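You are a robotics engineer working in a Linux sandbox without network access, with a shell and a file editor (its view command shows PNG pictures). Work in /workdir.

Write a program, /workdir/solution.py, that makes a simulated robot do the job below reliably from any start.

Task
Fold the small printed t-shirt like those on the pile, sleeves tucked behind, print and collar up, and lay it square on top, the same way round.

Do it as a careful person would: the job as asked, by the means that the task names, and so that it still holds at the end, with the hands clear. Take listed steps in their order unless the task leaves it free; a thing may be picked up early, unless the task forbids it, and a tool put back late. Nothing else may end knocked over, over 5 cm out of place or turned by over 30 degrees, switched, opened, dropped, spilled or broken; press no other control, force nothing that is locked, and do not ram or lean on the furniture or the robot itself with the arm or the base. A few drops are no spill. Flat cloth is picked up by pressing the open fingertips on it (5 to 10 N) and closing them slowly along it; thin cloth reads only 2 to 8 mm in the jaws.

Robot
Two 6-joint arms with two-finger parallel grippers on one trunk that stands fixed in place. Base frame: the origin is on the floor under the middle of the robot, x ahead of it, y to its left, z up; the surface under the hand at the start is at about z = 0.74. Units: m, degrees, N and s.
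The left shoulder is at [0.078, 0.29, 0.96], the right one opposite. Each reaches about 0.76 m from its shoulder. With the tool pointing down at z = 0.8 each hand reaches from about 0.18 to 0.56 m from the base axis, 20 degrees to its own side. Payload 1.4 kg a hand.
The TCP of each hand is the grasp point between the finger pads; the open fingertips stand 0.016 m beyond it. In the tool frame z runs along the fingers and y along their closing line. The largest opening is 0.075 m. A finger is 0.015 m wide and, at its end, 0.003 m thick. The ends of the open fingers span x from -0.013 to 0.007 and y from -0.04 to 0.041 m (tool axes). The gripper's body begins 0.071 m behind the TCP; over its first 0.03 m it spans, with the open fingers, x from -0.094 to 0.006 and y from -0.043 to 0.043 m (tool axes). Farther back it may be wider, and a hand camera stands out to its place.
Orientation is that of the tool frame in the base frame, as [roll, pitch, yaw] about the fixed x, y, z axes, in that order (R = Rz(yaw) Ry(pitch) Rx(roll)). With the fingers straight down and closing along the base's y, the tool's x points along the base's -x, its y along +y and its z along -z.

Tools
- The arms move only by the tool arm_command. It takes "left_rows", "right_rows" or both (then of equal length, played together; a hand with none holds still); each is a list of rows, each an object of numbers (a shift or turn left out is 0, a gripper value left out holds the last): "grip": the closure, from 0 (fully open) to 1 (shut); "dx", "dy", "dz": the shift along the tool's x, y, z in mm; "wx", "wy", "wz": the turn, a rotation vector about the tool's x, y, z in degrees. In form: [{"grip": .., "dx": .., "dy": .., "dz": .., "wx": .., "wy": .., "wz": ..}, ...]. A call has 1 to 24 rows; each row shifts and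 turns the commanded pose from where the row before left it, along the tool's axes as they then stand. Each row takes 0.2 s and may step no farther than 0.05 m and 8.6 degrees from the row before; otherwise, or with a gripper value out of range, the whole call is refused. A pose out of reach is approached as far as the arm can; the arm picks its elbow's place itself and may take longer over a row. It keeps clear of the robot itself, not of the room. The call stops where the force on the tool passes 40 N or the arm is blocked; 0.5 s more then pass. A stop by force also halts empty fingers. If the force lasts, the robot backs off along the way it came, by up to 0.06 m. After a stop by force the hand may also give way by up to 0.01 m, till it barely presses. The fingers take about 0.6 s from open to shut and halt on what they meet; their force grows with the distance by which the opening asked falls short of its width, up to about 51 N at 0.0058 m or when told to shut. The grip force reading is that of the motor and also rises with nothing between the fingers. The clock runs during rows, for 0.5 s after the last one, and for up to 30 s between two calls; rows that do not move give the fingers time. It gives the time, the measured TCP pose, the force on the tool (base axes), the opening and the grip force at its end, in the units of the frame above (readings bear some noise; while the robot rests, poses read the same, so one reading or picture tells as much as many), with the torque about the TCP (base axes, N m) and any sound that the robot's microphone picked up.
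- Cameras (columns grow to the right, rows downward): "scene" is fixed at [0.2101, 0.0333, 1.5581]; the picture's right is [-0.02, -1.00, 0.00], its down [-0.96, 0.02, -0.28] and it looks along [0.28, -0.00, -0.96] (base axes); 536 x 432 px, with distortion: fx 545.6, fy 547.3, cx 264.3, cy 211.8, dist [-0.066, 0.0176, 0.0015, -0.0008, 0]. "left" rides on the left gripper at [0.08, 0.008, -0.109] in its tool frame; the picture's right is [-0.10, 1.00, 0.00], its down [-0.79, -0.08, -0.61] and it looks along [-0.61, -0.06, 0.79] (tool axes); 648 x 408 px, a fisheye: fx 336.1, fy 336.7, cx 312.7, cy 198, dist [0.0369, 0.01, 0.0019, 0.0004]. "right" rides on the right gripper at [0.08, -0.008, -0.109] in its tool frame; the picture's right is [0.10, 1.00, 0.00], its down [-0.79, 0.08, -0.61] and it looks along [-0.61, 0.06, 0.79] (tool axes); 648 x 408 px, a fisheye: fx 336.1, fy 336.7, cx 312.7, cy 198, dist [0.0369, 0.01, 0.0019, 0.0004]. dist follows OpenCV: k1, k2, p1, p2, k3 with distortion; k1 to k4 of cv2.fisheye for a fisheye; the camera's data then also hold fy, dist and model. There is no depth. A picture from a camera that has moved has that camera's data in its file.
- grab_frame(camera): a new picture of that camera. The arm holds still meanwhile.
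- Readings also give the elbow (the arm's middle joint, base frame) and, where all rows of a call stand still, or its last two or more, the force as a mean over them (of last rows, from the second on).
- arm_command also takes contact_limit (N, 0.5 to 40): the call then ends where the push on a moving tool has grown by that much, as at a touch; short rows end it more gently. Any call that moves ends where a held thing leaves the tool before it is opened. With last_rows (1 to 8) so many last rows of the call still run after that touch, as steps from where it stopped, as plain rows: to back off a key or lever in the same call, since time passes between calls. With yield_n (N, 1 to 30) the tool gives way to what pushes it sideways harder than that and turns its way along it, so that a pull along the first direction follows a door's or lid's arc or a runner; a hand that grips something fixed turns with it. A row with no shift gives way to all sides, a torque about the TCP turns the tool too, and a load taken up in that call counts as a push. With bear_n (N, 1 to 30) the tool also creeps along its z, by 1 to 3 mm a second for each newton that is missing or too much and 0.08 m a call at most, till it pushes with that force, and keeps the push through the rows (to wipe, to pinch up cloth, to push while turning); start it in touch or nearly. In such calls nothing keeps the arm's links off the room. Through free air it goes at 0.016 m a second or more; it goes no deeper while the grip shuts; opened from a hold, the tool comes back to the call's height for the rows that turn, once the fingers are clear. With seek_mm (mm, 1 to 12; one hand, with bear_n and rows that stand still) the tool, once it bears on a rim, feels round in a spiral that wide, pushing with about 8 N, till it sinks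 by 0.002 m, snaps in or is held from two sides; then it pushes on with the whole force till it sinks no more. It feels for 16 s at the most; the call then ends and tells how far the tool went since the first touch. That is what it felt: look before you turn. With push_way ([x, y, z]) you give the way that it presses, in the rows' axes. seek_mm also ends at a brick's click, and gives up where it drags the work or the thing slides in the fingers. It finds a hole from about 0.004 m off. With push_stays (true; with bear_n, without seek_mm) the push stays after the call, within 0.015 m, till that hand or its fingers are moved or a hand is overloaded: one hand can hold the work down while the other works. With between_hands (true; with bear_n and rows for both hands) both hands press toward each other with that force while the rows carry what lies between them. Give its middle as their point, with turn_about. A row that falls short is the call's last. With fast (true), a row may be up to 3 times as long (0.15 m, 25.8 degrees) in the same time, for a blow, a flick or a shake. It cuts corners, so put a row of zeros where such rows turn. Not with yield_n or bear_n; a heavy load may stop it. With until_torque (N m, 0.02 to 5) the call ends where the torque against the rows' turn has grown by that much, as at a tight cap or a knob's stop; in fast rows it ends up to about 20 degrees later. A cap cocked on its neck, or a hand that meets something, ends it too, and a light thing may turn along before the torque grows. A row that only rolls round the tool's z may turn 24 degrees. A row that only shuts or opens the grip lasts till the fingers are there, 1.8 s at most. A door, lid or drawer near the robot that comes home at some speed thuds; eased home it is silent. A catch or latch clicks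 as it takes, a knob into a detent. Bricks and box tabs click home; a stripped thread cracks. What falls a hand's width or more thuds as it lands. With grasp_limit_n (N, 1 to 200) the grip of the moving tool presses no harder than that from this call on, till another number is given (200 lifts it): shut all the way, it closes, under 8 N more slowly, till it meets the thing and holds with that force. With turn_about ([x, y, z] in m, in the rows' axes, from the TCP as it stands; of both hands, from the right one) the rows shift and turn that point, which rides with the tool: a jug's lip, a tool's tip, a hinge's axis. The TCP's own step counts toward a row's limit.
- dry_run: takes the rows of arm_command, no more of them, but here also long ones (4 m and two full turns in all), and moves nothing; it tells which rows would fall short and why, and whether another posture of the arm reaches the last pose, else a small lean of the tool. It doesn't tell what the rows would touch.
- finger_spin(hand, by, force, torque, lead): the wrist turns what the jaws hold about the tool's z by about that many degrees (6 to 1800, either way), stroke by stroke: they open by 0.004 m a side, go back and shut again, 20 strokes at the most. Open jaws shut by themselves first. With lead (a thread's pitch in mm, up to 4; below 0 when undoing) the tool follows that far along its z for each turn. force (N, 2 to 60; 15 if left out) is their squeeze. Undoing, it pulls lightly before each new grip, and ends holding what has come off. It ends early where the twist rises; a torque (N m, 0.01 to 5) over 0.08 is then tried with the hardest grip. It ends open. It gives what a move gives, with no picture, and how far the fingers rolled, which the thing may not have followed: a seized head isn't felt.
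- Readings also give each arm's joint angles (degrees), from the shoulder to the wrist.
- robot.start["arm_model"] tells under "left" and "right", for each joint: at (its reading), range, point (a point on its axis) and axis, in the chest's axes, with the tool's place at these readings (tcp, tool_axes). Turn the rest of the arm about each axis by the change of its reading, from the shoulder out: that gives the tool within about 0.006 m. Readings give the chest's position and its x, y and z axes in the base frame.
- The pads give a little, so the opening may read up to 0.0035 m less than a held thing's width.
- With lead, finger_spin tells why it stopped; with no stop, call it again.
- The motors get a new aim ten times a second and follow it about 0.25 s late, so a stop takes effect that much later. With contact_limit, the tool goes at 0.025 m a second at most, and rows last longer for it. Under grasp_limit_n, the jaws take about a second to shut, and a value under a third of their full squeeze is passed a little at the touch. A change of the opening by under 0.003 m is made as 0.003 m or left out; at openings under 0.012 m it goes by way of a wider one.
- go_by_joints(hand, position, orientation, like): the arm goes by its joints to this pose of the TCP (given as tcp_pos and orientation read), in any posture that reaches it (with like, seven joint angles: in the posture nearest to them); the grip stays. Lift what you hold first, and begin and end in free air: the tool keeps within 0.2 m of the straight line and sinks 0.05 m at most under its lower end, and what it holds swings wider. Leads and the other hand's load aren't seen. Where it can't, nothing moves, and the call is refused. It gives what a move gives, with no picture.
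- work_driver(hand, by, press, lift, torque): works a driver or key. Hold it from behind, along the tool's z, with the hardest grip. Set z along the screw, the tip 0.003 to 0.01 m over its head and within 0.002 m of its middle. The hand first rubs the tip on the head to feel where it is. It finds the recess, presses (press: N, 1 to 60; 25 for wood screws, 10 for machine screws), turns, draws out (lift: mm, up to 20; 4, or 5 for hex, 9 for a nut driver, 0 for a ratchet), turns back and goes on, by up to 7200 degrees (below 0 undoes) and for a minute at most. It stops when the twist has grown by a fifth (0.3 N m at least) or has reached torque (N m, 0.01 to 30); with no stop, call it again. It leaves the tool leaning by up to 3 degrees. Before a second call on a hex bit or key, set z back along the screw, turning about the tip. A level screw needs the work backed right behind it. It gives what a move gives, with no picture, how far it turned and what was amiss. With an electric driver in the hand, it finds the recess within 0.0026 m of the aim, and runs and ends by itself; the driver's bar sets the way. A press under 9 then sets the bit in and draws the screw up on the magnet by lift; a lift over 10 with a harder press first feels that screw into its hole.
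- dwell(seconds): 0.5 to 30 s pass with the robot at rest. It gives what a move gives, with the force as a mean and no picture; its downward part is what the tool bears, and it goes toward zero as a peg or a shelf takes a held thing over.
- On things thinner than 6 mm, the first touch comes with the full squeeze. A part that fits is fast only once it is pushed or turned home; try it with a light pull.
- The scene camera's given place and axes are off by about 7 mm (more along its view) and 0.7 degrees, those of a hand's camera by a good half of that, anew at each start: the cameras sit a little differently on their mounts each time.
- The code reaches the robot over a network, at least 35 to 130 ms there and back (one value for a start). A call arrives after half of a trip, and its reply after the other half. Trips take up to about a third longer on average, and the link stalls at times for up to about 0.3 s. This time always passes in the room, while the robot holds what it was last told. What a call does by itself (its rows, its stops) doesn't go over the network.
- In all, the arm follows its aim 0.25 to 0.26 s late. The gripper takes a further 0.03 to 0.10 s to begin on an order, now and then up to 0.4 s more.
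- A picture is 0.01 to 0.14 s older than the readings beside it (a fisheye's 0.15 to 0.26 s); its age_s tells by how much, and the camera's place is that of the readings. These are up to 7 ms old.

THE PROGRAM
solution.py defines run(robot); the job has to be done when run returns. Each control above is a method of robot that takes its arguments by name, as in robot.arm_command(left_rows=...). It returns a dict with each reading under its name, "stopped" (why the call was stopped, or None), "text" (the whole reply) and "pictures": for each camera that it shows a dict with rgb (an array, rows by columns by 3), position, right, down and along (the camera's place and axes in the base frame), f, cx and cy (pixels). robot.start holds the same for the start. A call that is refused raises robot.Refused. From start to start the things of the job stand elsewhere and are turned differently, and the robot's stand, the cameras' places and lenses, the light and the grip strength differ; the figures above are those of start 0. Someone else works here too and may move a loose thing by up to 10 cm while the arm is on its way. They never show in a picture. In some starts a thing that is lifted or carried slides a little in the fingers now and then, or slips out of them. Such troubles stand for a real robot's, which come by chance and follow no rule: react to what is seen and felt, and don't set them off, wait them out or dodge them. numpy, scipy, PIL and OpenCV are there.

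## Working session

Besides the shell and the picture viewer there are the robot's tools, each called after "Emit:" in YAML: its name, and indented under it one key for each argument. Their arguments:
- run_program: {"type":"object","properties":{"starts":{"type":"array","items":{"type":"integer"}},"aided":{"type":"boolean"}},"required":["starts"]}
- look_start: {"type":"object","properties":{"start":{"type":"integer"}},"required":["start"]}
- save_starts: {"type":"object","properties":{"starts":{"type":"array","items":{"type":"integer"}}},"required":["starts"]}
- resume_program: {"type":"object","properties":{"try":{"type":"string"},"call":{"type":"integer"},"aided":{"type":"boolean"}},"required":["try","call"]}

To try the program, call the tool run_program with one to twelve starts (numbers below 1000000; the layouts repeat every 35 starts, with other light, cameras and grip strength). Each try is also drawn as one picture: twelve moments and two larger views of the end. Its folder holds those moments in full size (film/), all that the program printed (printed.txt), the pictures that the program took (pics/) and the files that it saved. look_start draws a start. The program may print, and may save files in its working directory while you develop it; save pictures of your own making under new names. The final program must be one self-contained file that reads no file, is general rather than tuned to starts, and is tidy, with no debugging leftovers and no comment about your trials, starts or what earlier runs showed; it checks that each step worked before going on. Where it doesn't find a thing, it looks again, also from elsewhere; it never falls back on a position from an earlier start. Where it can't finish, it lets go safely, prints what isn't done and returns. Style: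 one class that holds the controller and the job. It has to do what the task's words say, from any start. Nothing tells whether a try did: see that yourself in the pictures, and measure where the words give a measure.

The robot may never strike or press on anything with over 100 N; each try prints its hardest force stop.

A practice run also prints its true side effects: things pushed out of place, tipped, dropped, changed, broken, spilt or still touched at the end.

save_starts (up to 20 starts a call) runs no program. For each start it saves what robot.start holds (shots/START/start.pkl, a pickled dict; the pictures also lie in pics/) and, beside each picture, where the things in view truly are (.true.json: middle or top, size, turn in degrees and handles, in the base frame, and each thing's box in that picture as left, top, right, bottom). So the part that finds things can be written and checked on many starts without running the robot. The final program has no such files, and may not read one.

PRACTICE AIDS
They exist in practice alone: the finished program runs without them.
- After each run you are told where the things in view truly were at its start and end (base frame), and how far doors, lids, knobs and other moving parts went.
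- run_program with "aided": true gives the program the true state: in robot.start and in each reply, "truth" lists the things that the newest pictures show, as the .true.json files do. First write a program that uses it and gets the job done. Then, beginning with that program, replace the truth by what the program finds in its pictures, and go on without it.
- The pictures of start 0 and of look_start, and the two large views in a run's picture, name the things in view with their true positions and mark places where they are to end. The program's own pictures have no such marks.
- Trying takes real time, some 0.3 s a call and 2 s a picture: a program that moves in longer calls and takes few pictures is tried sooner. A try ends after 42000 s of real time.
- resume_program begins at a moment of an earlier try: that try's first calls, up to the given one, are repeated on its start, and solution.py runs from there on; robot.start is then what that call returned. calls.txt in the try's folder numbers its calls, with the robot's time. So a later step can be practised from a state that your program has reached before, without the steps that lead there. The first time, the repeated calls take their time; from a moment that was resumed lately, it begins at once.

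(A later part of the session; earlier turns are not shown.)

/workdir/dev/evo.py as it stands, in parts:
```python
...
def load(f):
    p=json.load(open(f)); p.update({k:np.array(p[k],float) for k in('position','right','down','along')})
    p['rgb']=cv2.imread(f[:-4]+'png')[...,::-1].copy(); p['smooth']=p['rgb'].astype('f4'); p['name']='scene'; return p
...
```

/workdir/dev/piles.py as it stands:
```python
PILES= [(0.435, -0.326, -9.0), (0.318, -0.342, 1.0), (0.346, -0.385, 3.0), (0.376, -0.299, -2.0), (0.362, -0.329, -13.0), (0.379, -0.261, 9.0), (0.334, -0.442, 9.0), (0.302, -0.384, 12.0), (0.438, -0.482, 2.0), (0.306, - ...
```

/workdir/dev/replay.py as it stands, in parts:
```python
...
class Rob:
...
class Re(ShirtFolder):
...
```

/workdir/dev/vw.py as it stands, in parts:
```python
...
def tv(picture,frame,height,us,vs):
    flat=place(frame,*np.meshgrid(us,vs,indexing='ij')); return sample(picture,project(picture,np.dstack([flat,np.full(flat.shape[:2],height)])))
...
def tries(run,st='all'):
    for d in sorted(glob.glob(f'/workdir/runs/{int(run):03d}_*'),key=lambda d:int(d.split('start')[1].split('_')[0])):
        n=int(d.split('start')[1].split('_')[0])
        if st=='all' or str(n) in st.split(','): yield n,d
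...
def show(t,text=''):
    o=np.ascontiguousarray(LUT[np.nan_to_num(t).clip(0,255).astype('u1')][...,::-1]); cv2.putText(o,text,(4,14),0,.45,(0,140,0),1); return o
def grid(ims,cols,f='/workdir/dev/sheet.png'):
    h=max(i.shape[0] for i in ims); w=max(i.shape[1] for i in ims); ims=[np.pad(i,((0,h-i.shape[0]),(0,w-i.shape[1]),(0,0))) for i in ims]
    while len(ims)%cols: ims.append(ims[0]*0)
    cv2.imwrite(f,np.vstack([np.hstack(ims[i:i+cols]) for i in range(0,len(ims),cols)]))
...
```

```bash
cd /workdir && grep -B1 'OOR' runs/0[234]*/log.txt | cut -c1-260; python3 - <<'E'
import pickle,numpy as np,glob,json
np.set_printoptions(precision=3,suppress=True,linewidth=200)
S,B=pickle.load(open('/workdir/dev/coll.pkl','rb')); print(S); print(B)
for d in sorted(glob.glob('/workdir/shots/*'),key=lambda d:int(d.split('/')[-1])):
    s=pickle.load(open(d+'/start.pkl','rb')); p=s['pictures']['scene']
    n=int(d.split('/')[-1])
    if n<12 or n>600: print(n,n%35,np.array(p['position']),np.array(p['along']),np.array(p['down']),round(p['f']),p['rgb'].shape, np.array(s['chest position']),np.array(s['arm_model']['right']['point'][0]))
E
```

```text
runs/021_start7/log.txt-lay_on     t=150.2 r=2096 n17 | 0.204 -0.349 0.845 e(18 1 18) Fz1 o5.4 | 0.223 -0.438 0.839 e(2 11 12) Fz0 o5.1
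runs/021_start7/log.txt:      ! left hand OOR: row 16 (row 16: the arm would meet the robot's body; short by 0.005 m and 2.0 degrees)
--
runs/037_start534/log.txt-press_top  t=216.2 r=3635 n11 | 0.294 0.422 1.002 e(-6 2 2) Fz0 o74.9 | 0.213 -0.259 0.817 e(-8 2 -55) Fz0 o45.4
runs/037_start534/log.txt:      ! right hand OOR: row 9 (row 9: the arm would meet the robot's body; short by 0.005 m and 1.0 degrees)
--
runs/037_start592/log.txt-press_top  t=211.7 r=3474 n11 | 0.297 0.422 1.003 e(-3 2 3) Fz0 o74.5 | 0.214 -0.303 0.855 e(-3 -1 -16) Fz0 o44.5
runs/037_start592/log.txt:      ! right hand OOR: row 4 (row 4: the arm would meet the robot's body; short by 0.013 m and 1.0 degrees)
runs/037_start592/log.txt-press_top  t=212.9 r=3520 n6 | 0.297 0.422 1.003 e(-3 2 3) Fz-0 o74.5 | 0.215 -0.302 0.814 e(-2 0 -58) Fz2 o44.5
runs/037_start592/log.txt:      ! right hand OOR: row 3 (row 3: the arm would meet the robot's body; short by 0.009 m and 1.0 degrees)
runs/037_start592/log.txt-press_top  t=213.7 r=3587 n2 | 0.297 0.422 1.003 e(-3 2 3) Fz-0 o74.5 | 0.214 -0.302 0.814 e(-3 0 -58) Fz2 o44.5
runs/037_start592/log.txt:      ! right hand OOR: row 1 (row 1: the arm would meet the robot's body; short by 0.041 m and 1.0 degrees)
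--
runs/038_start592/log.txt-press_top  t=221.2 r=4247 n11 | 0.293 0.422 1.006 e(-7 2 6) Fz-1 o75.0 | 0.214 -0.301 0.848 e(-3 0 -24) Fz-0 o44.5
runs/038_start592/log.txt:      ! right hand OOR: row 4 (row 4: the arm would meet the robot's body; short by 0.007 m and 1.0 degrees)
runs/038_start592/log.txt-press_top  t=222.4 r=4296 n6 | 0.293 0.422 1.006 e(-7 2 6) Fz-1 o75.0 | 0.217 -0.301 0.813 e(0 1 -59) Fz3 o44.5
runs/038_start592/log.txt:      ! right hand OOR: row 3 (row 3: the arm would meet the robot's body; short by 0.007 m and 1.0 degrees)
runs/038_start592/log.txt-press_top  t=223.2 r=4352 n2 | 0.293 0.422 1.006 e(-7 2 6) Fz-1 o75.0 | 0.217 -0.301 0.814 e(0 1 -58) Fz3 o44.5
runs/038_start592/log.txt:      ! right hand OOR: row 1 (row 1: the arm would meet the robot's body; short by 0.038 m and 0.0 degrees)
--
runs/039_start592/log.txt-press_top  t=200.0 r=2650 n11 | 0.295 0.422 1.002 e(-5 2 2) Fz0 o75.0 | 0.211 -0.303 0.867 e(-6 -1 -5) Fz0 o44.0
runs/039_start592/log.txt:      ! right hand OOR: row 4 (row 4: the arm would meet the robot's body; short by 0.031 m and 3.0 degrees)
runs/039_start592/log.txt-press_top  t=201.4 r=2685 n6 | 0.295 0.422 1.002 e(-5 2 2) Fz-1 o75.0 | 0.208 -0.303 0.819 e(-9 -1 -53) Fz1 o44.0
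runs/039_start592/log.txt:      ! right hand OOR: row 4 (row 4: the arm would meet the robot's body; short by 0.007 m and 1.0 degrees)
--
runs/040_start534/log.txt-press_top  t=208.1 r=2428 n11 | 0.293 0.422 1.002 e(-7 2 2) Fz-1 o74.9 | 0.218 -0.256 0.816 e(-3 5 -56) Fz0 o44.6
runs/040_start534/log.txt:      ! right hand OOR: row 9 (row 9: the arm would meet the robot's body; short by 0.011 m and 1.0 degrees)
runs/040_start534/log.txt-press_top  t=208.9 r=2455 n2 | 0.293 0.422 1.002 e(-7 2 2) Fz-0 o74.9 | 0.215 -0.258 0.818 e(-7 3 -55) Fz-1 o44.6
runs/040_start534/log.txt:      ! right hand OOR: row 1 (row 1: the arm would meet the robot's body; short by 0.031 m and 1.0 degrees)
--
runs/040_start592/log.txt-press_top  t=201.4 r=2705 n11 | 0.293 0.421 1.002 e(-7 1 2) Fz-1 o75.0 | 0.211 -0.301 0.863 e(-6 0 -9) Fz2 o44.8
runs/040_start592/log.txt:      ! right hand OOR: row 4 (row 4: the arm would meet the robot's body; short by 0.024 m and 3.0 degrees)
runs/040_start592/log.txt-press_top  t=202.9 r=2729 n6 | 0.293 0.421 1.002 e(-7 1 2) Fz0 o75.0 | 0.209 -0.301 0.816 e(-8 1 -56) Fz2 o44.8
runs/040_start592/log.txt:      ! right hand OOR: row 4 (row 4: the arm would meet the robot's body; short by 0.011 m and 1.0 degrees)
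runs/040_start592/log.txt-press_top  t=203.7 r=2761 n2 | 0.293 0.421 1.002 e(-7 1 2) Fz-0 o75.0 | 0.209 -0.301 0.816 e(-8 1 -56) Fz2 o44.8
runs/040_start592/log.txt:      ! right hand OOR: row 1 (row 1: the arm would meet the robot's body; short by 0.034 m and 0.0 degrees)
[[ 0.048  0.014  0.015  0.075]
 [ 0.189 -0.033 -0.003  0.03 ]
 [ 0.257 -0.019 -0.024  0.029]
 [ 0.038 -0.069  0.019  0.019]
 [ 0.088 -0.021 -0.006  0.007]
 [ 0.152 -0.019 -0.004  0.009]
 [ 0.198 -0.026  0.002  0.011]
 [ 0.263 -0.032  0.004  0.022]
 [-0.01  -0.03  -0.034  0.015]
 [ 0.042 -0.002 -0.069  0.007]
 [ 0.071  0.006 -0.088  0.029]
 [ 0.072 -0.007 -0.065  0.027]
 [-0.043  0.016 -0.002  0.018]
 [-0.002  0.016  0.013  0.009]
 [-0.003  0.04   0.005  0.006]
 [-0.005 -0.039  0.     0.008]
 [-0.005  0.053 -0.053  0.009]
 [-0.001 -0.055 -0.046  0.006]
 [-0.09   0.054 -0.061  0.007]
 [-0.081 -0.048 -0.06   0.012]
 [-0.01   0.032 -0.107  0.005]
 [-0.019 -0.036 -0.105 -0.   ]
 [ 0.092  0.011 -0.119  0.007]
 [ 0.045 -0.001 -0.117  0.015]]
[[ 0.166  0.438  0.3    0.864]
 [-0.03   0.188  0.86   1.175]
 [ 0.052  0.303  0.064  1.026]]
0 0 [0.21  0.033 1.558] [ 0.279 -0.004 -0.96 ] [-0.96   0.015 -0.279] 546 (432, 536, 3) [0.   0.   0.96] [ 0.06  -0.3   -0.041]
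1 1 [ 0.182 -0.132  1.554] [ 0.225  0.237 -0.945] [-0.651 -0.685 -0.327] 546 (432, 536, 3) [-0.    0.    0.96] [ 0.06  -0.3   -0.041]
2 2 [ 0.137 -0.094  1.558] [ 0.31   0.168 -0.936] [-0.823 -0.446 -0.352] 546 (432, 536, 3) [0.   0.   0.96] [ 0.06  -0.3   -0.041]
3 3 [0.259 0.105 1.569] [ 0.139 -0.138 -0.981] [-0.696  0.691 -0.196] 546 (432, 536, 3) [0.   0.   0.96] [ 0.06  -0.3   -0.041]
4 4 [0.458 0.116 1.551] [-0.246 -0.143 -0.959] [ 0.829  0.482 -0.285] 546 (432, 536, 3) [-0.    0.    0.96] [ 0.06  -0.3   -0.041]
5 5 [0.165 0.149 1.542] [ 0.374 -0.096 -0.922] [-0.893  0.231 -0.386] 546 (432, 536, 3) [-0.   -0.    0.96] [ 0.06  -0.3   -0.041]
6 6 [ 0.267 -0.045  1.594] [ 0.072 -0.021 -0.997] [-0.958  0.276 -0.075] 546 (432, 536, 3) [ 0.   -0.    0.96] [ 0.06  -0.3   -0.041]
7 7 [0.258 0.081 1.578] [ 0.067 -0.106 -0.992] [-0.528  0.84  -0.125] 546 (432, 536, 3) [-0.   -0.    0.96] [ 0.06  -0.3   -0.041]
8 8 [ 0.066 -0.185  1.519] [ 0.449  0.182 -0.875] [-0.81  -0.329 -0.485] 546 (432, 536, 3) [-0.    0.    0.96] [ 0.06  -0.3   -0.041]
9 9 [0.238 0.018 1.576] [ 0.112  0.084 -0.99 ] [-0.793 -0.593 -0.14 ] 546 (432, 536, 3) [0.   0.   0.96] [ 0.06  -0.3   -0.041]
10 10 [ 0.212 -0.162  1.552] [ 0.224  0.165 -0.961] [-0.773 -0.57  -0.278] 546 (432, 536, 3) [ 0.   -0.    0.96] [ 0.06  -0.3   -0.041]
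11 11 [0.182 0.162 1.534] [ 0.205 -0.331 -0.921] [-0.485  0.783 -0.39 ] 546 (432, 536, 3) [0.   0.   0.96] [ 0.06  -0.3   -0.041]
608 13 [0.243 0.071 1.565] [ 0.224 -0.015 -0.975] [-0.972  0.064 -0.225] 546 (432, 536, 3) [-0.    0.    0.96] [ 0.06  -0.3   -0.041]
626 31 [0.303 0.026 1.579] [ 0.108  0.029 -0.994] [-0.959 -0.26  -0.112] 546 (432, 536, 3) [-0.    0.    0.96] [ 0.06  -0.3   -0.041]
627 32 [0.163 0.072 1.563] [ 0.267 -0.137 -0.954] [-0.849  0.435 -0.3  ] 546 (432, 536, 3) [0.   0.   0.96] [ 0.06  -0.3   -0.041]
630 0 [0.537 0.173 1.531] [-0.282 -0.234 -0.931] [ 0.716  0.594 -0.366] 546 (432, 536, 3) [ 0.   -0.    0.96] [ 0.06  -0.3   -0.041]
631 1 [ 0.51  -0.013  1.549] [-0.325  0.037 -0.945] [ 0.939 -0.107 -0.327] 546 (432, 536, 3) [ 0.   -0.    0.96] [ 0.06  -0.3   -0.041]
632 2 [0.142 0.078 1.562] [ 0.296 -0.152 -0.943] [-0.839  0.43  -0.333] 546 (432, 536, 3) [-0.   -0.    0.96] [ 0.06  -0.3   -0.041]
700 0 [0.235 0.025 1.562] [ 0.227 -0.042 -0.973] [-0.957  0.176 -0.231] 546 (432, 536, 3) [ 0.   -0.    0.96] [ 0.06  -0.3   -0.041]
701 1 [0.143 0.111 1.551] [ 0.33  -0.139 -0.934] [-0.861  0.362 -0.358] 546 (432, 536, 3) [ 0.   -0.    0.96] [ 0.06  -0.3   -0.041]
702 2 [0.212 0.025 1.585] [ 0.171 -0.067 -0.983] [-0.916  0.356 -0.184] 546 (432, 536, 3) [-0.    0.    0.96] [ 0.06  -0.3   -0.041]
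703 3 [0.154 0.033 1.553] [ 0.368 -0.025 -0.929] [-0.927  0.063 -0.369] 546 (432, 536, 3) [-0.    0.    0.96] [ 0.06  -0.3   -0.041]
704 4 [ 0.291 -0.026  1.57 ] [ 0.056  0.177 -0.983] [-0.294 -0.938 -0.186] 546 (432, 536, 3) [0.   0.   0.96] [ 0.06  -0.3   -0.041]
705 5 [0.169 0.085 1.544] [ 0.355  0.002 -0.935] [-0.935 -0.005 -0.355] 546 (432, 536, 3) [-0.   -0.    0.96] [ 0.06  -0.3   -0.041]
706 6 [ 0.233 -0.089  1.588] [ 0.153  0.042 -0.987] [-0.953 -0.26  -0.159] 546 (432, 536, 3) [-0.   -0.    0.96] [ 0.06  -0.3   -0.041]
707 7 [ 0.267 -0.104  1.574] [ 0.066  0.161 -0.985] [-0.374 -0.911 -0.173] 546 (432, 536, 3) [0.   0.   0.96] [ 0.06  -0.3   -0.041]
708 8 [ 0.21  -0.046  1.566] [ 0.183 -0.078 -0.98 ] [-0.902  0.384 -0.199] 546 (432, 536, 3) [ 0.   -0.    0.96] [ 0.06  -0.3   -0.041]
709 9 [0.158 0.052 1.564] [ 0.28   0.009 -0.96 ] [-0.96  -0.029 -0.28 ] 546 (432, 536, 3) [-0.   -0.    0.96] [ 0.06  -0.3   -0.041]
710 10 [ 0.241 -0.059  1.563] [ 0.172 -0.133 -0.976] [-0.773  0.596 -0.218] 546 (432, 536, 3) [ 0.   -0.    0.96] [ 0.06  -0.3   -0.041]
711 11 [ 0.236 -0.247  1.546] [ 0.13   0.377 -0.917] [-0.299 -0.867 -0.399] 546 (432, 536, 3) [ 0.   -0.    0.96] [ 0.06  -0.3   -0.041]
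712 12 [0.445 0.192 1.538] [-0.208 -0.315 -0.926] [ 0.511  0.772 -0.377] 546 (432, 536, 3) [0.   0.   0.96] [ 0.06  -0.3   -0.041]
713 13 [ 0.233 -0.049  1.921] [ 0.087  0.102 -0.991] [-0.641 -0.756 -0.134] 546 (432, 536, 3) [-0.   -0.    0.96] [ 0.06  -0.3   -0.041]
```

View /workdir/runs/043_start627/film/11_231s.png

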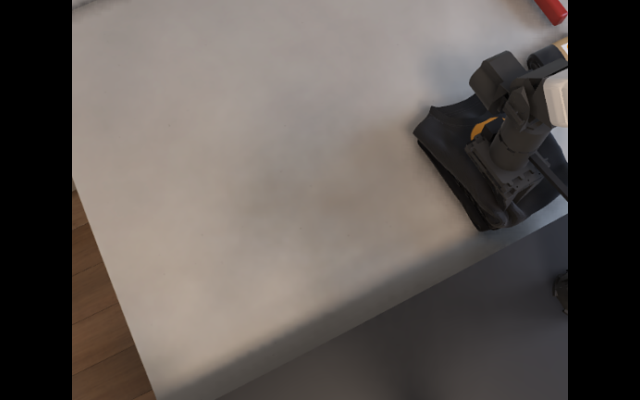

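```bash
cd /workdir && awk '{printf "%s:%s%s ", $1,$2,($4=="grab_frame"?"g":"")}' runs/043_start630/calls.txt | fold -w 200; echo; awk '{printf "%s:%s%s ", $1,$2,($4=="grab_frame"?"g":"")}' runs/043_start632/calls.txt | fold -w 200; echo
cat > dev/seq.py <<'E'
# seq.py run start: the pile's views of a final-build try, one triple a picture, and its scene pictures
exec(open('/workdir/dev/vw.py').read())
def load(f):
    p=json.load(open(f)); p.update({k:np.array(p[k],float) for k in('position','right','down','along')})
    p['rgb']=cv2.imread(f[:-4]+'png')[...,::-1].copy(); p['smooth']=cv2.GaussianBlur(p['rgb'].astype('f4'),(0,0),0.6); return p
ims=[]
for a in sys.argv[1:]:
    d,*ks=a.split(':'); d=glob.glob(f'/workdir/runs/{d}')[0]
    for k in ks[0].split(','):
        f=glob.glob(d+f'/pics/{int(k):03d}_*.json')[0]; p=load(f)
        if 'scene' in f: o=show(tv(p,np.zeros(3),0.748,np.arange(0.75,0.15,-0.0014),np.arange(0.25,-0.45,-0.0014)),d[-3:]+' '+k)
        else: o=show(cv2.resize(p['rgb'][10:350,130:530],None,fx=1.25,fy=1.25,interpolation=cv2.INTER_CUBIC),d[-3:]+' '+k)
        ims.append(o)
grid(ims,3)
E
python3 dev/seq.py 043_start630:072,086,118,145,147,149,156,158,161
```

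```text
1:2.2 2:2.3g 3:5.0 4:5.1g 5:7.9 6:8.0g 7:10.7 8:10.8g 9:13.6 10:13.7g 11:16.3 12:16.4g 13:19.3 14:19.3g 15:22.6 16:22.6g 17:24.8 18:28.3 19:28.3g 20:31.4 21:31.5g 22:34.1 23:34.2g 24:37.2 25:37.3g 26:
39.9 27:40.0g 28:42.5 29:42.6g 30:46.0 31:46.0g 32:48.9 33:49.0g 34:49.3g 35:52.6 36:52.7g 37:55.8 38:55.9g 39:59.8 40:59.9g 41:63.2 42:63.3g 43:66.0 44:67.6 45:68.6 46:69.6 47:71.6 48:74.9 49:76.5 50
:77.5 51:79.0 52:80.7 53:83.7 54:87.4 55:93.0 56:96.7 57:96.8g 58:97.1g 59:100.6 60:102.2 61:103.2 62:104.7 63:107.1 64:109.6 65:112.7 66:114.1 67:118.4 68:118.5g 69:122.0 70:122.0g 71:125.1 72:125.1g
 73:129.1 74:129.2g 75:132.5 76:137.6 77:142.0 78:144.1 79:144.1g 80:147.1 81:147.2g 82:151.1 83:151.2g 84:154.4 85:159.5 86:164.2 87:166.2 88:166.2g 89:169.2 90:169.2g 91:173.2 92:173.3g 93:176.6 94:
176.7g 95:181.3 96:183.5 97:184.6 98:185.6 99:187.4 100:188.6 101:190.3 102:191.3 103:192.3 104:194.3 105:195.5 106:197.4 107:198.4 108:199.5 109:201.5 110:204.4 111:207.0 112:209.3 113:211.5 114:212.
5 115:217.5 116:220.5 117:220.6g 118:223.5 119:223.6g 120:227.5 121:227.6g 122:230.7 123:232.9 124:236.9 125:238.1 126:241.4 127:241.4g 128:244.4 129:244.5g 130:248.3 131:248.4g 132:251.6 133:253.7 13
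4:257.1 135:258.5 136:261.7 137:261.8g 138:264.7 139:264.8g 140:268.6 141:268.6g 142:271.8 143:273.9 144:277.3 145:278.5 146:281.8 147:281.9g 148:284.9 149:285.0g 150:288.7 151:288.8g 152:292.0 153:29
4.1 154:297.7 155:298.9 156:299.9 157:302.7 158:305.7 159:308.5 160:311.3 161:314.2 162:317.0 163:319.9 164:322.7 165:323.7 166:327.0 167:327.1g 168:330.0 169:330.1g 170:333.9 171:334.0g 172:337.1 173
:340.3 174:340.4g 175:343.4 176:343.5g 177:347.2 178:347.3g 179:350.4 180:353.9 181:356.9 182:361.0 183:365.1 184:368.3 185:371.5 186:371.6g 187:374.7 188:374.8g 189:378.5 190:378.6g 191:381.9 
1:2.4 2:2.5g 3:5.5 4:5.6g 5:8.6 6:8.8g 7:11.4 8:11.5g 9:14.4 10:14.6g 11:17.2 12:17.4g 13:20.3 14:20.4g 15:23.6 16:23.8g 17:26.2 18:29.1 19:29.2g 20:32.3 21:32.4g 22:35.0 23:35.1g 24:38.2 25:38.3g 26:
41.0 27:41.1g 28:43.8 29:43.9g 30:47.1 31:47.3g 32:50.6 33:50.8g 34:51.0g 35:54.3 36:54.4g 37:57.6 38:57.7g 39:61.5 40:61.6g 41:64.9 42:65.0g 43:67.7 44:69.2 45:70.3 46:71.3 47:73.0 48:76.5 49:76.6g 5
0:79.6 51:81.2 52:82.2 53:83.3 54:85.3 55:88.4 56:90.1 57:91.1 58:92.4 59:94.6 60:98.0 61:101.4 62:102.5 63:106.7 64:106.8g 65:107.1g 66:110.1 67:111.8 68:112.8 69:113.9 70:115.9 71:118.6 72:121.7 73:
122.8 74:126.9 75:127.1g 76:130.3 77:130.4g 78:133.5 79:133.6g 80:137.3 81:137.4g 82:140.7 83:140.9g 84:145.6 85:147.3 86:148.3 87:149.4 88:151.4 89:154.5 90:157.4 91:160.5 92:162.7 93:168.4 94:173.8 
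95:176.6 96:176.7g 97:179.7 98:179.8g 99:183.3 100:183.5g 101:186.6 102:188.3 103:192.8 104:194.1 105:197.3 106:197.4g 107:200.4 108:200.5g 109:204.1 110:204.2g 111:207.4 112:209.2 113:212.5 114:213.7
 115:217.2 116:217.3g 117:220.3 118:220.4g 119:224.0 120:224.2g 121:227.3 122:229.1 123:231.9 124:234.8 125:237.7 126:240.5 127:243.4 128:246.2 129:249.1 130:252.0 131:253.2 132:256.7 133:256.8g 134:2
59.8 135:259.9g 136:263.4 137:263.6g 138:266.8 
```

View /workdir/dev/sheet.png

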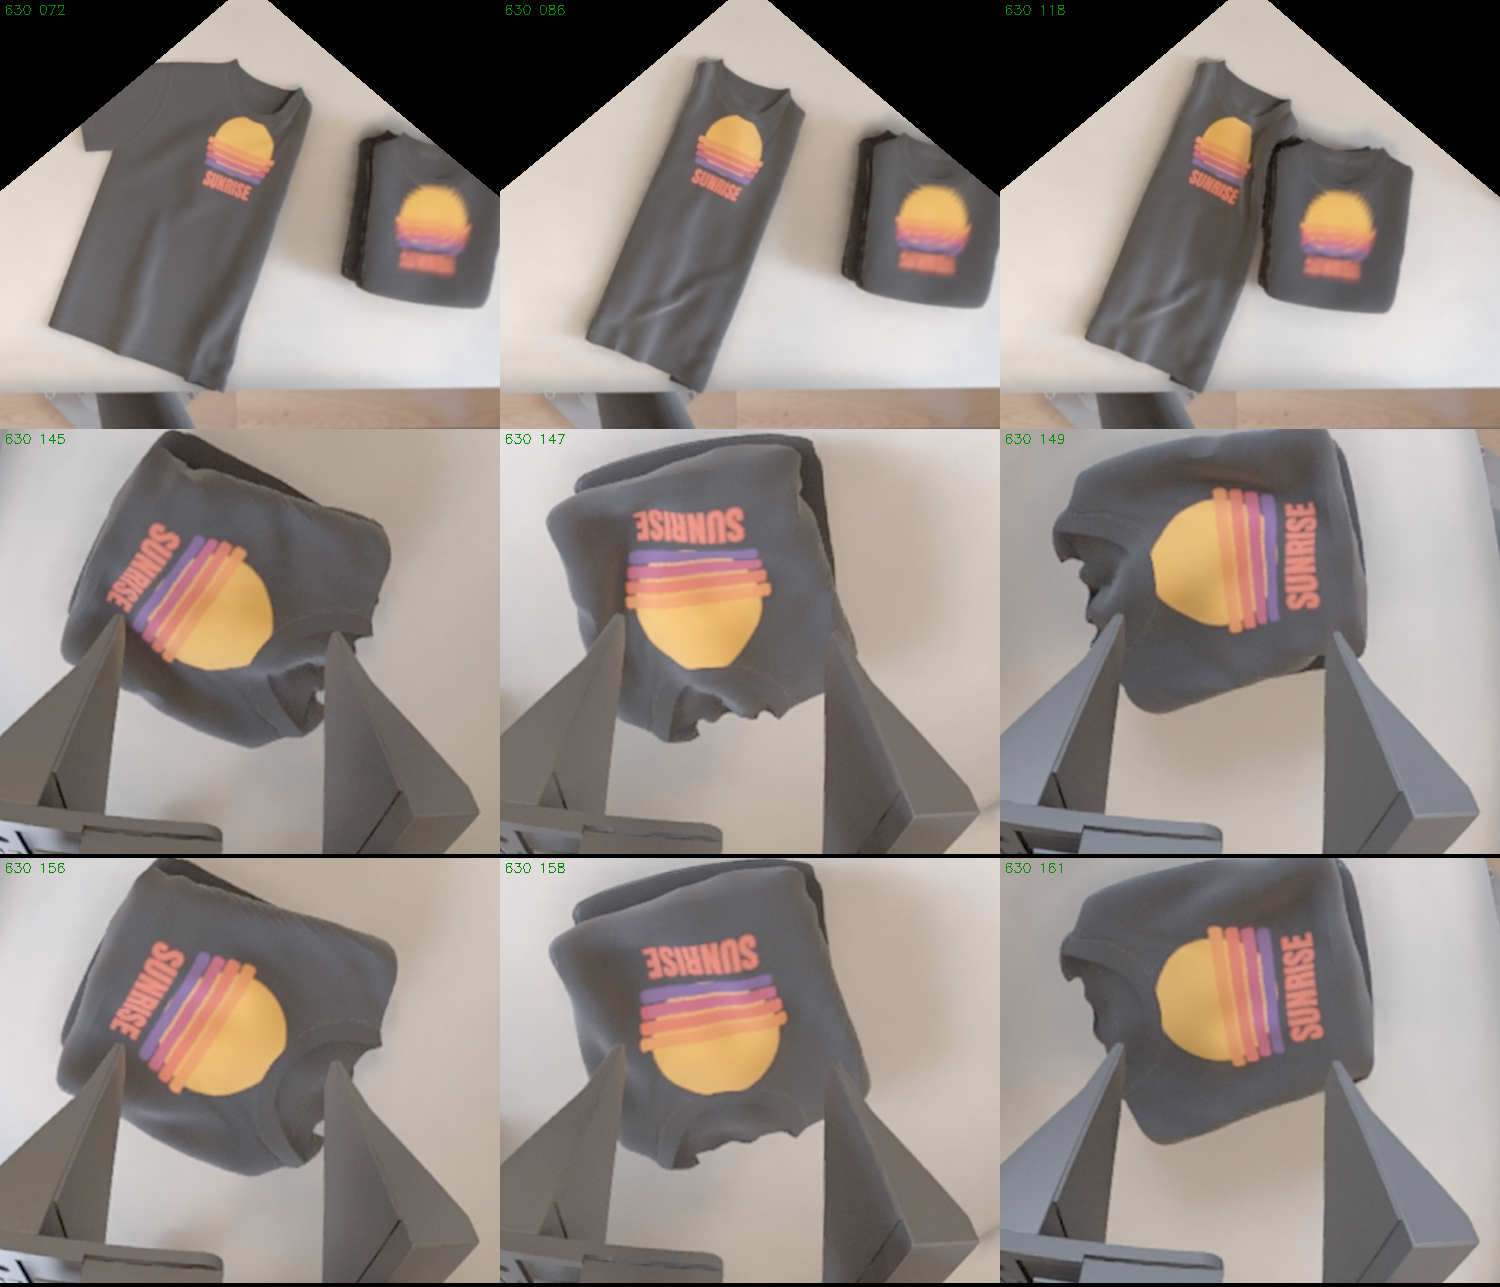

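```bash
cd /workdir && cat dev/piles.py | cut -c1-1500; cat > dev/rp2.py <<'E'
exec(open('/workdir/dev/replay.py').read().split("if __name__")[0])
def tap(name):
    f=getattr(ShirtFolder,name)
    def w(s,*a):
        r=f(s,*a); print('  ',name,np.array(a) if name=='slide_pile' else '',r if r is None else np.array(r),s.pile,s.top and round(s.top,3)); return r
    setattr(Re,name,w)
for n in('slide_pile','find_pile','find_strip','find_tucked','find_shirt'): tap(n)
for a in sys.argv[1:]:
    run,n=a.split(':')
    for n,d in tries(run,n):
        print(n); r=Rob(n,d); c=r.c=Re(r)
        try: c.run()
        except Done: pass
E
python3 dev/rp2.py 43:630; for d in runs/0[34]*/; do f=$d/log.txt; [ -f $f ] || continue; n=${d##*start}; n=${n%/}; n=${n%%_*}; if [ $((n%35)) = 0 ] || [ $((n%35)) = 22 ]; then echo $d; grep '>> find_pile\|>> find_strip' $f; fi; done
```

```text
PILES= [(0.435, -0.326, -9.0), (0.318, -0.342, 1.0), (0.346, -0.385, 3.0), (0.376, -0.299, -2.0), (0.362, -0.329, -13.0), (0.379, -0.261, 9.0), (0.334, -0.442, 9.0), (0.302, -0.384, 12.0), (0.438, -0.482, 2.0), (0.306, -0.301, 3.0), (0.35, -0.481, -4.0), (0.34, -0.43, -2.0), (0.345, -0.372, 13.0), (0.378, -0.337, 10.0), (0.423, -0.48, 4.0), (0.308, -0.38, -5.0), (0.351, -0.365, -9.0), (0.415, -0.333, 5.0), (0.288, -0.271, 3.0), (0.371, -0.412, -17.0), (0.437, -0.429, -4.0), (0.297, -0.36, 2.0), (0.472, -0.33, -4.0), (0.327, -0.398, -8.0), (0.301, -0.376, -5.0), (0.362, -0.406, -2.0), (0.294, -0.379, -2.0), (0.366, -0.329, 2.0), (0.292, -0.339, 5.0), (0.307, -0.353, -13.0), (0.374, -0.389, 11.0), (0.398, -0.325, -1.0), (0.306, -0.345, 3.0), (0.319, -0.464, -4.0), (0.312, -0.337, 6.0)]
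630
   find_shirt  [ 0.229  0.1   -0.641] None None
   find_pile  None [ 0.437 -0.325 -8.321] 0.8
   find_shirt  [ 0.225  0.102 -1.223] [ 0.437 -0.325 -8.321] 0.8
   find_tucked  [  0.232   0.028 -20.304] [ 0.437 -0.325 -8.321] 0.8
   find_tucked  [  0.232   0.029 -20.369] [ 0.437 -0.325 -8.321] 0.8
   find_strip  [  0.24    0.051 -22.51 ] [ 0.437 -0.325 -8.321] 0.8
   find_pile  None [ 0.437 -0.325 -8.193] 0.8
   slide_pile [0.   0.06] None [ 0.445 -0.266 -8.193] 0.8
   find_pile  None [ 0.446 -0.254 -7.411] 0.801
   slide_pile [-0.021  0.042] None [ 0.431 -0.21  -7.411] 0.801
   find_pile  None [ 0.434 -0.197 -7.459] 0.814
   find_strip  [  0.234   0.039 -13.373] [ 0.434 -0.197 -7.459] 0.814
runs/032_start127/
>> find_pile [0.4708, -0.3351, -3.0142] 0.808
>> find_strip [0.2346, 0.0593, -17.3758] [175.0, 174.0, 173.0, 171.0, 166.0, 165.0]
>> find_pile [0.4712, -0.3356, -3.4679] 0.8073
>> find_pile [0.4357, -0.2297, -3.598] 0.8046
>> find_strip [0.2348, 0.0593, -17.6138] [175.0, 175.0, 175.0, 174.0, 169.0, 167.0]
runs/032_start162/
>> find_pile [0.4685, -0.3376, -3.6606] 0.8076
>> find_strip [0.2347, 0.0606, -18.8285] [183.0, 180.0, 175.0, 170.0, 167.0, 164.0]
>> find_pile [0.4717, -0.3368, -3.2897] 0.8074
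>> find_pile [0.4365, -0.2295, -2.8742] 0.807
>> find_strip [0.2348, 0.0604, -19.4916] [182.0, 179.0, 175.0, 177.0, 177.0, 161.0]
runs/032_start22/
>> find_pile [0.471, -0.337, -3.2824] 0.8081
>> find_strip [0.226, 0.0559, -17.722] [173.0, 168.0, 166.0, 164.0, 161.0, 161.0]
>> find_pile [0.4727, -0.3361, -2.5615] 0.8075
>> find_pile [0.4372, -0.2305, -3.1125] 0.8061
>> find_strip [0.2259, 0.0557, -18.1134] [173.0, 168.0, 168.0, 171.0, 170.0, 161.0]
runs/032_start512/
>> find_pile [0.4703, -0.3361, -3.352] 0.8066
>> find_strip [0.2304, 0.0649, -19.0856] [177.0, 174.0, 171.0, 168.0, 162.0, 161.0]
>> find_pile [0.47, -0.3363, -3.0271] 0.8069
>> find_pile [0.4351, -0.236, -3.9166] 0.8049
>> find_strip [0.231, 0.0663, -20.0616] [177.0, 174.0, 171.0, 173.0, 172.0, 171.0]
runs/032_start57/
>> find_pile [0.4729, -0.3369, -3.0963] 0.8054
>> find_strip [0.2329, 0.0591, -16.7034] [178.0, 173.0, 170.0, 169.0, 164.0, 164.0]
>> find_pile [0.4726, -0.3372, -2.7486] 0.8058
>> find_pile [0.4332, -0.229, -2.7705] 0.8031
>> find_strip [0.2336, 0.0589, -16.9581] [178.0, 172.0, 172.0, 171.0, 167.0, 166.0]
runs/032_start92/
>> find_pile [0.471, -0.3384, -3.3909] 0.8072
>> find_strip [0.2265, 0.0704, -21.1596] [179.0, 178.0, 175.0, 174.0, 170.0, 166.0]
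>> find_pile [0.4715, -0.3388, -3.686] 0.8066
>> find_pile [0.4367, -0.2334, -3.9363] 0.8055
>> find_strip [0.2258, 0.0696, -20.9352] [178.0, 178.0, 175.0, 174.0, 170.0, 163.0]
```

```bash
cd /workdir && ls runs/043_start632/pics | grep png | tr '\n' ' '; echo; ls runs/043_start626/pics | grep png | tr '\n' ' '; cat > dev/seq2.py <<'E'
# seq2.py run starts: strip (scene) and each triple of views on the pile after the lay-on, for final-build tries
exec(open('/workdir/dev/vw.py').read())
def load(f):
    p=json.load(open(f)); p.update({k:np.array(p[k],float) for k in('position','right','down','along')})
    p['rgb']=cv2.imread(f[:-4]+'png')[...,::-1].copy(); p['smooth']=cv2.GaussianBlur(p['rgb'].astype('f4'),(0,0),0.6); return p
rows=[]
for a in sys.argv[1:]:
    d=glob.glob(f'/workdir/runs/{a}')[0]; fs=sorted(glob.glob(d+'/pics/*.json')); k=max(i for i,f in enumerate(fs) if 'scene' in f)
    row=[show(tv(load(fs[k]),np.zeros(3),0.748,np.arange(0.72,0.18,-0.0016),np.arange(0.15,-0.35,-0.0016)),d[-3:])]
    rest=[f for f in fs[k+1:] if 'right' in f]; rest=rest[len(rest)%3:]
    for f in rest[1::3]: row.append(show(load(f)['rgb'][10:348,170:483],os.path.basename(f)[:3]))
    rows.append((row+[row[0]*0]*5)[:5])
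grid(sum(rows,[]),5)
E
python3 dev/seq2.py 043_start632 043_start626 041_start606 041_start608
```

```text
000_left.png 000_right.png 000_scene.png 002_scene.png 004_left.png 007_left.png 009_left.png 012_left.png 014_left.png 017_left.png 019_left.png 023_right.png 026_right.png 028_right.png 031_right.png 033_right.png 036_right.png 038_right.png 041_scene.png 042_scene.png 044_right.png 047_right.png 049_right.png 052_scene.png 061_scene.png 080_scene.png 081_scene.png 093_scene.png 095_right.png 097_right.png 100_right.png 102_scene.png 118_right.png 121_right.png 123_right.png 130_right.png 132_right.png 135_right.png 142_right.png 144_right.png 146_right.png 162_right.png 164_right.png 166_right.png 
000_left.png 000_right.png 000_scene.png 002_scene.png 004_left.png 007_left.png 009_left.png 012_left.png 014_left.png 017_left.png 019_left.png 023_right.png 026_right.png 028_right.png 031_right.png 033_right.png 036_right.png 038_right.png 041_scene.png 042_scene.png 044_right.png 047_right.png 049_right.png 052_scene.png 061_scene.png 080_scene.png 081_scene.png 094_scene.png 096_right.png 098_right.png 101_right.png 103_scene.png 119_right.png 121_right.png 124_right.png 131_right.png 133_right.png 136_right.png 143_right.png 145_right.png 147_right.png 163_right.png 165_right.png 167_right.png 
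```

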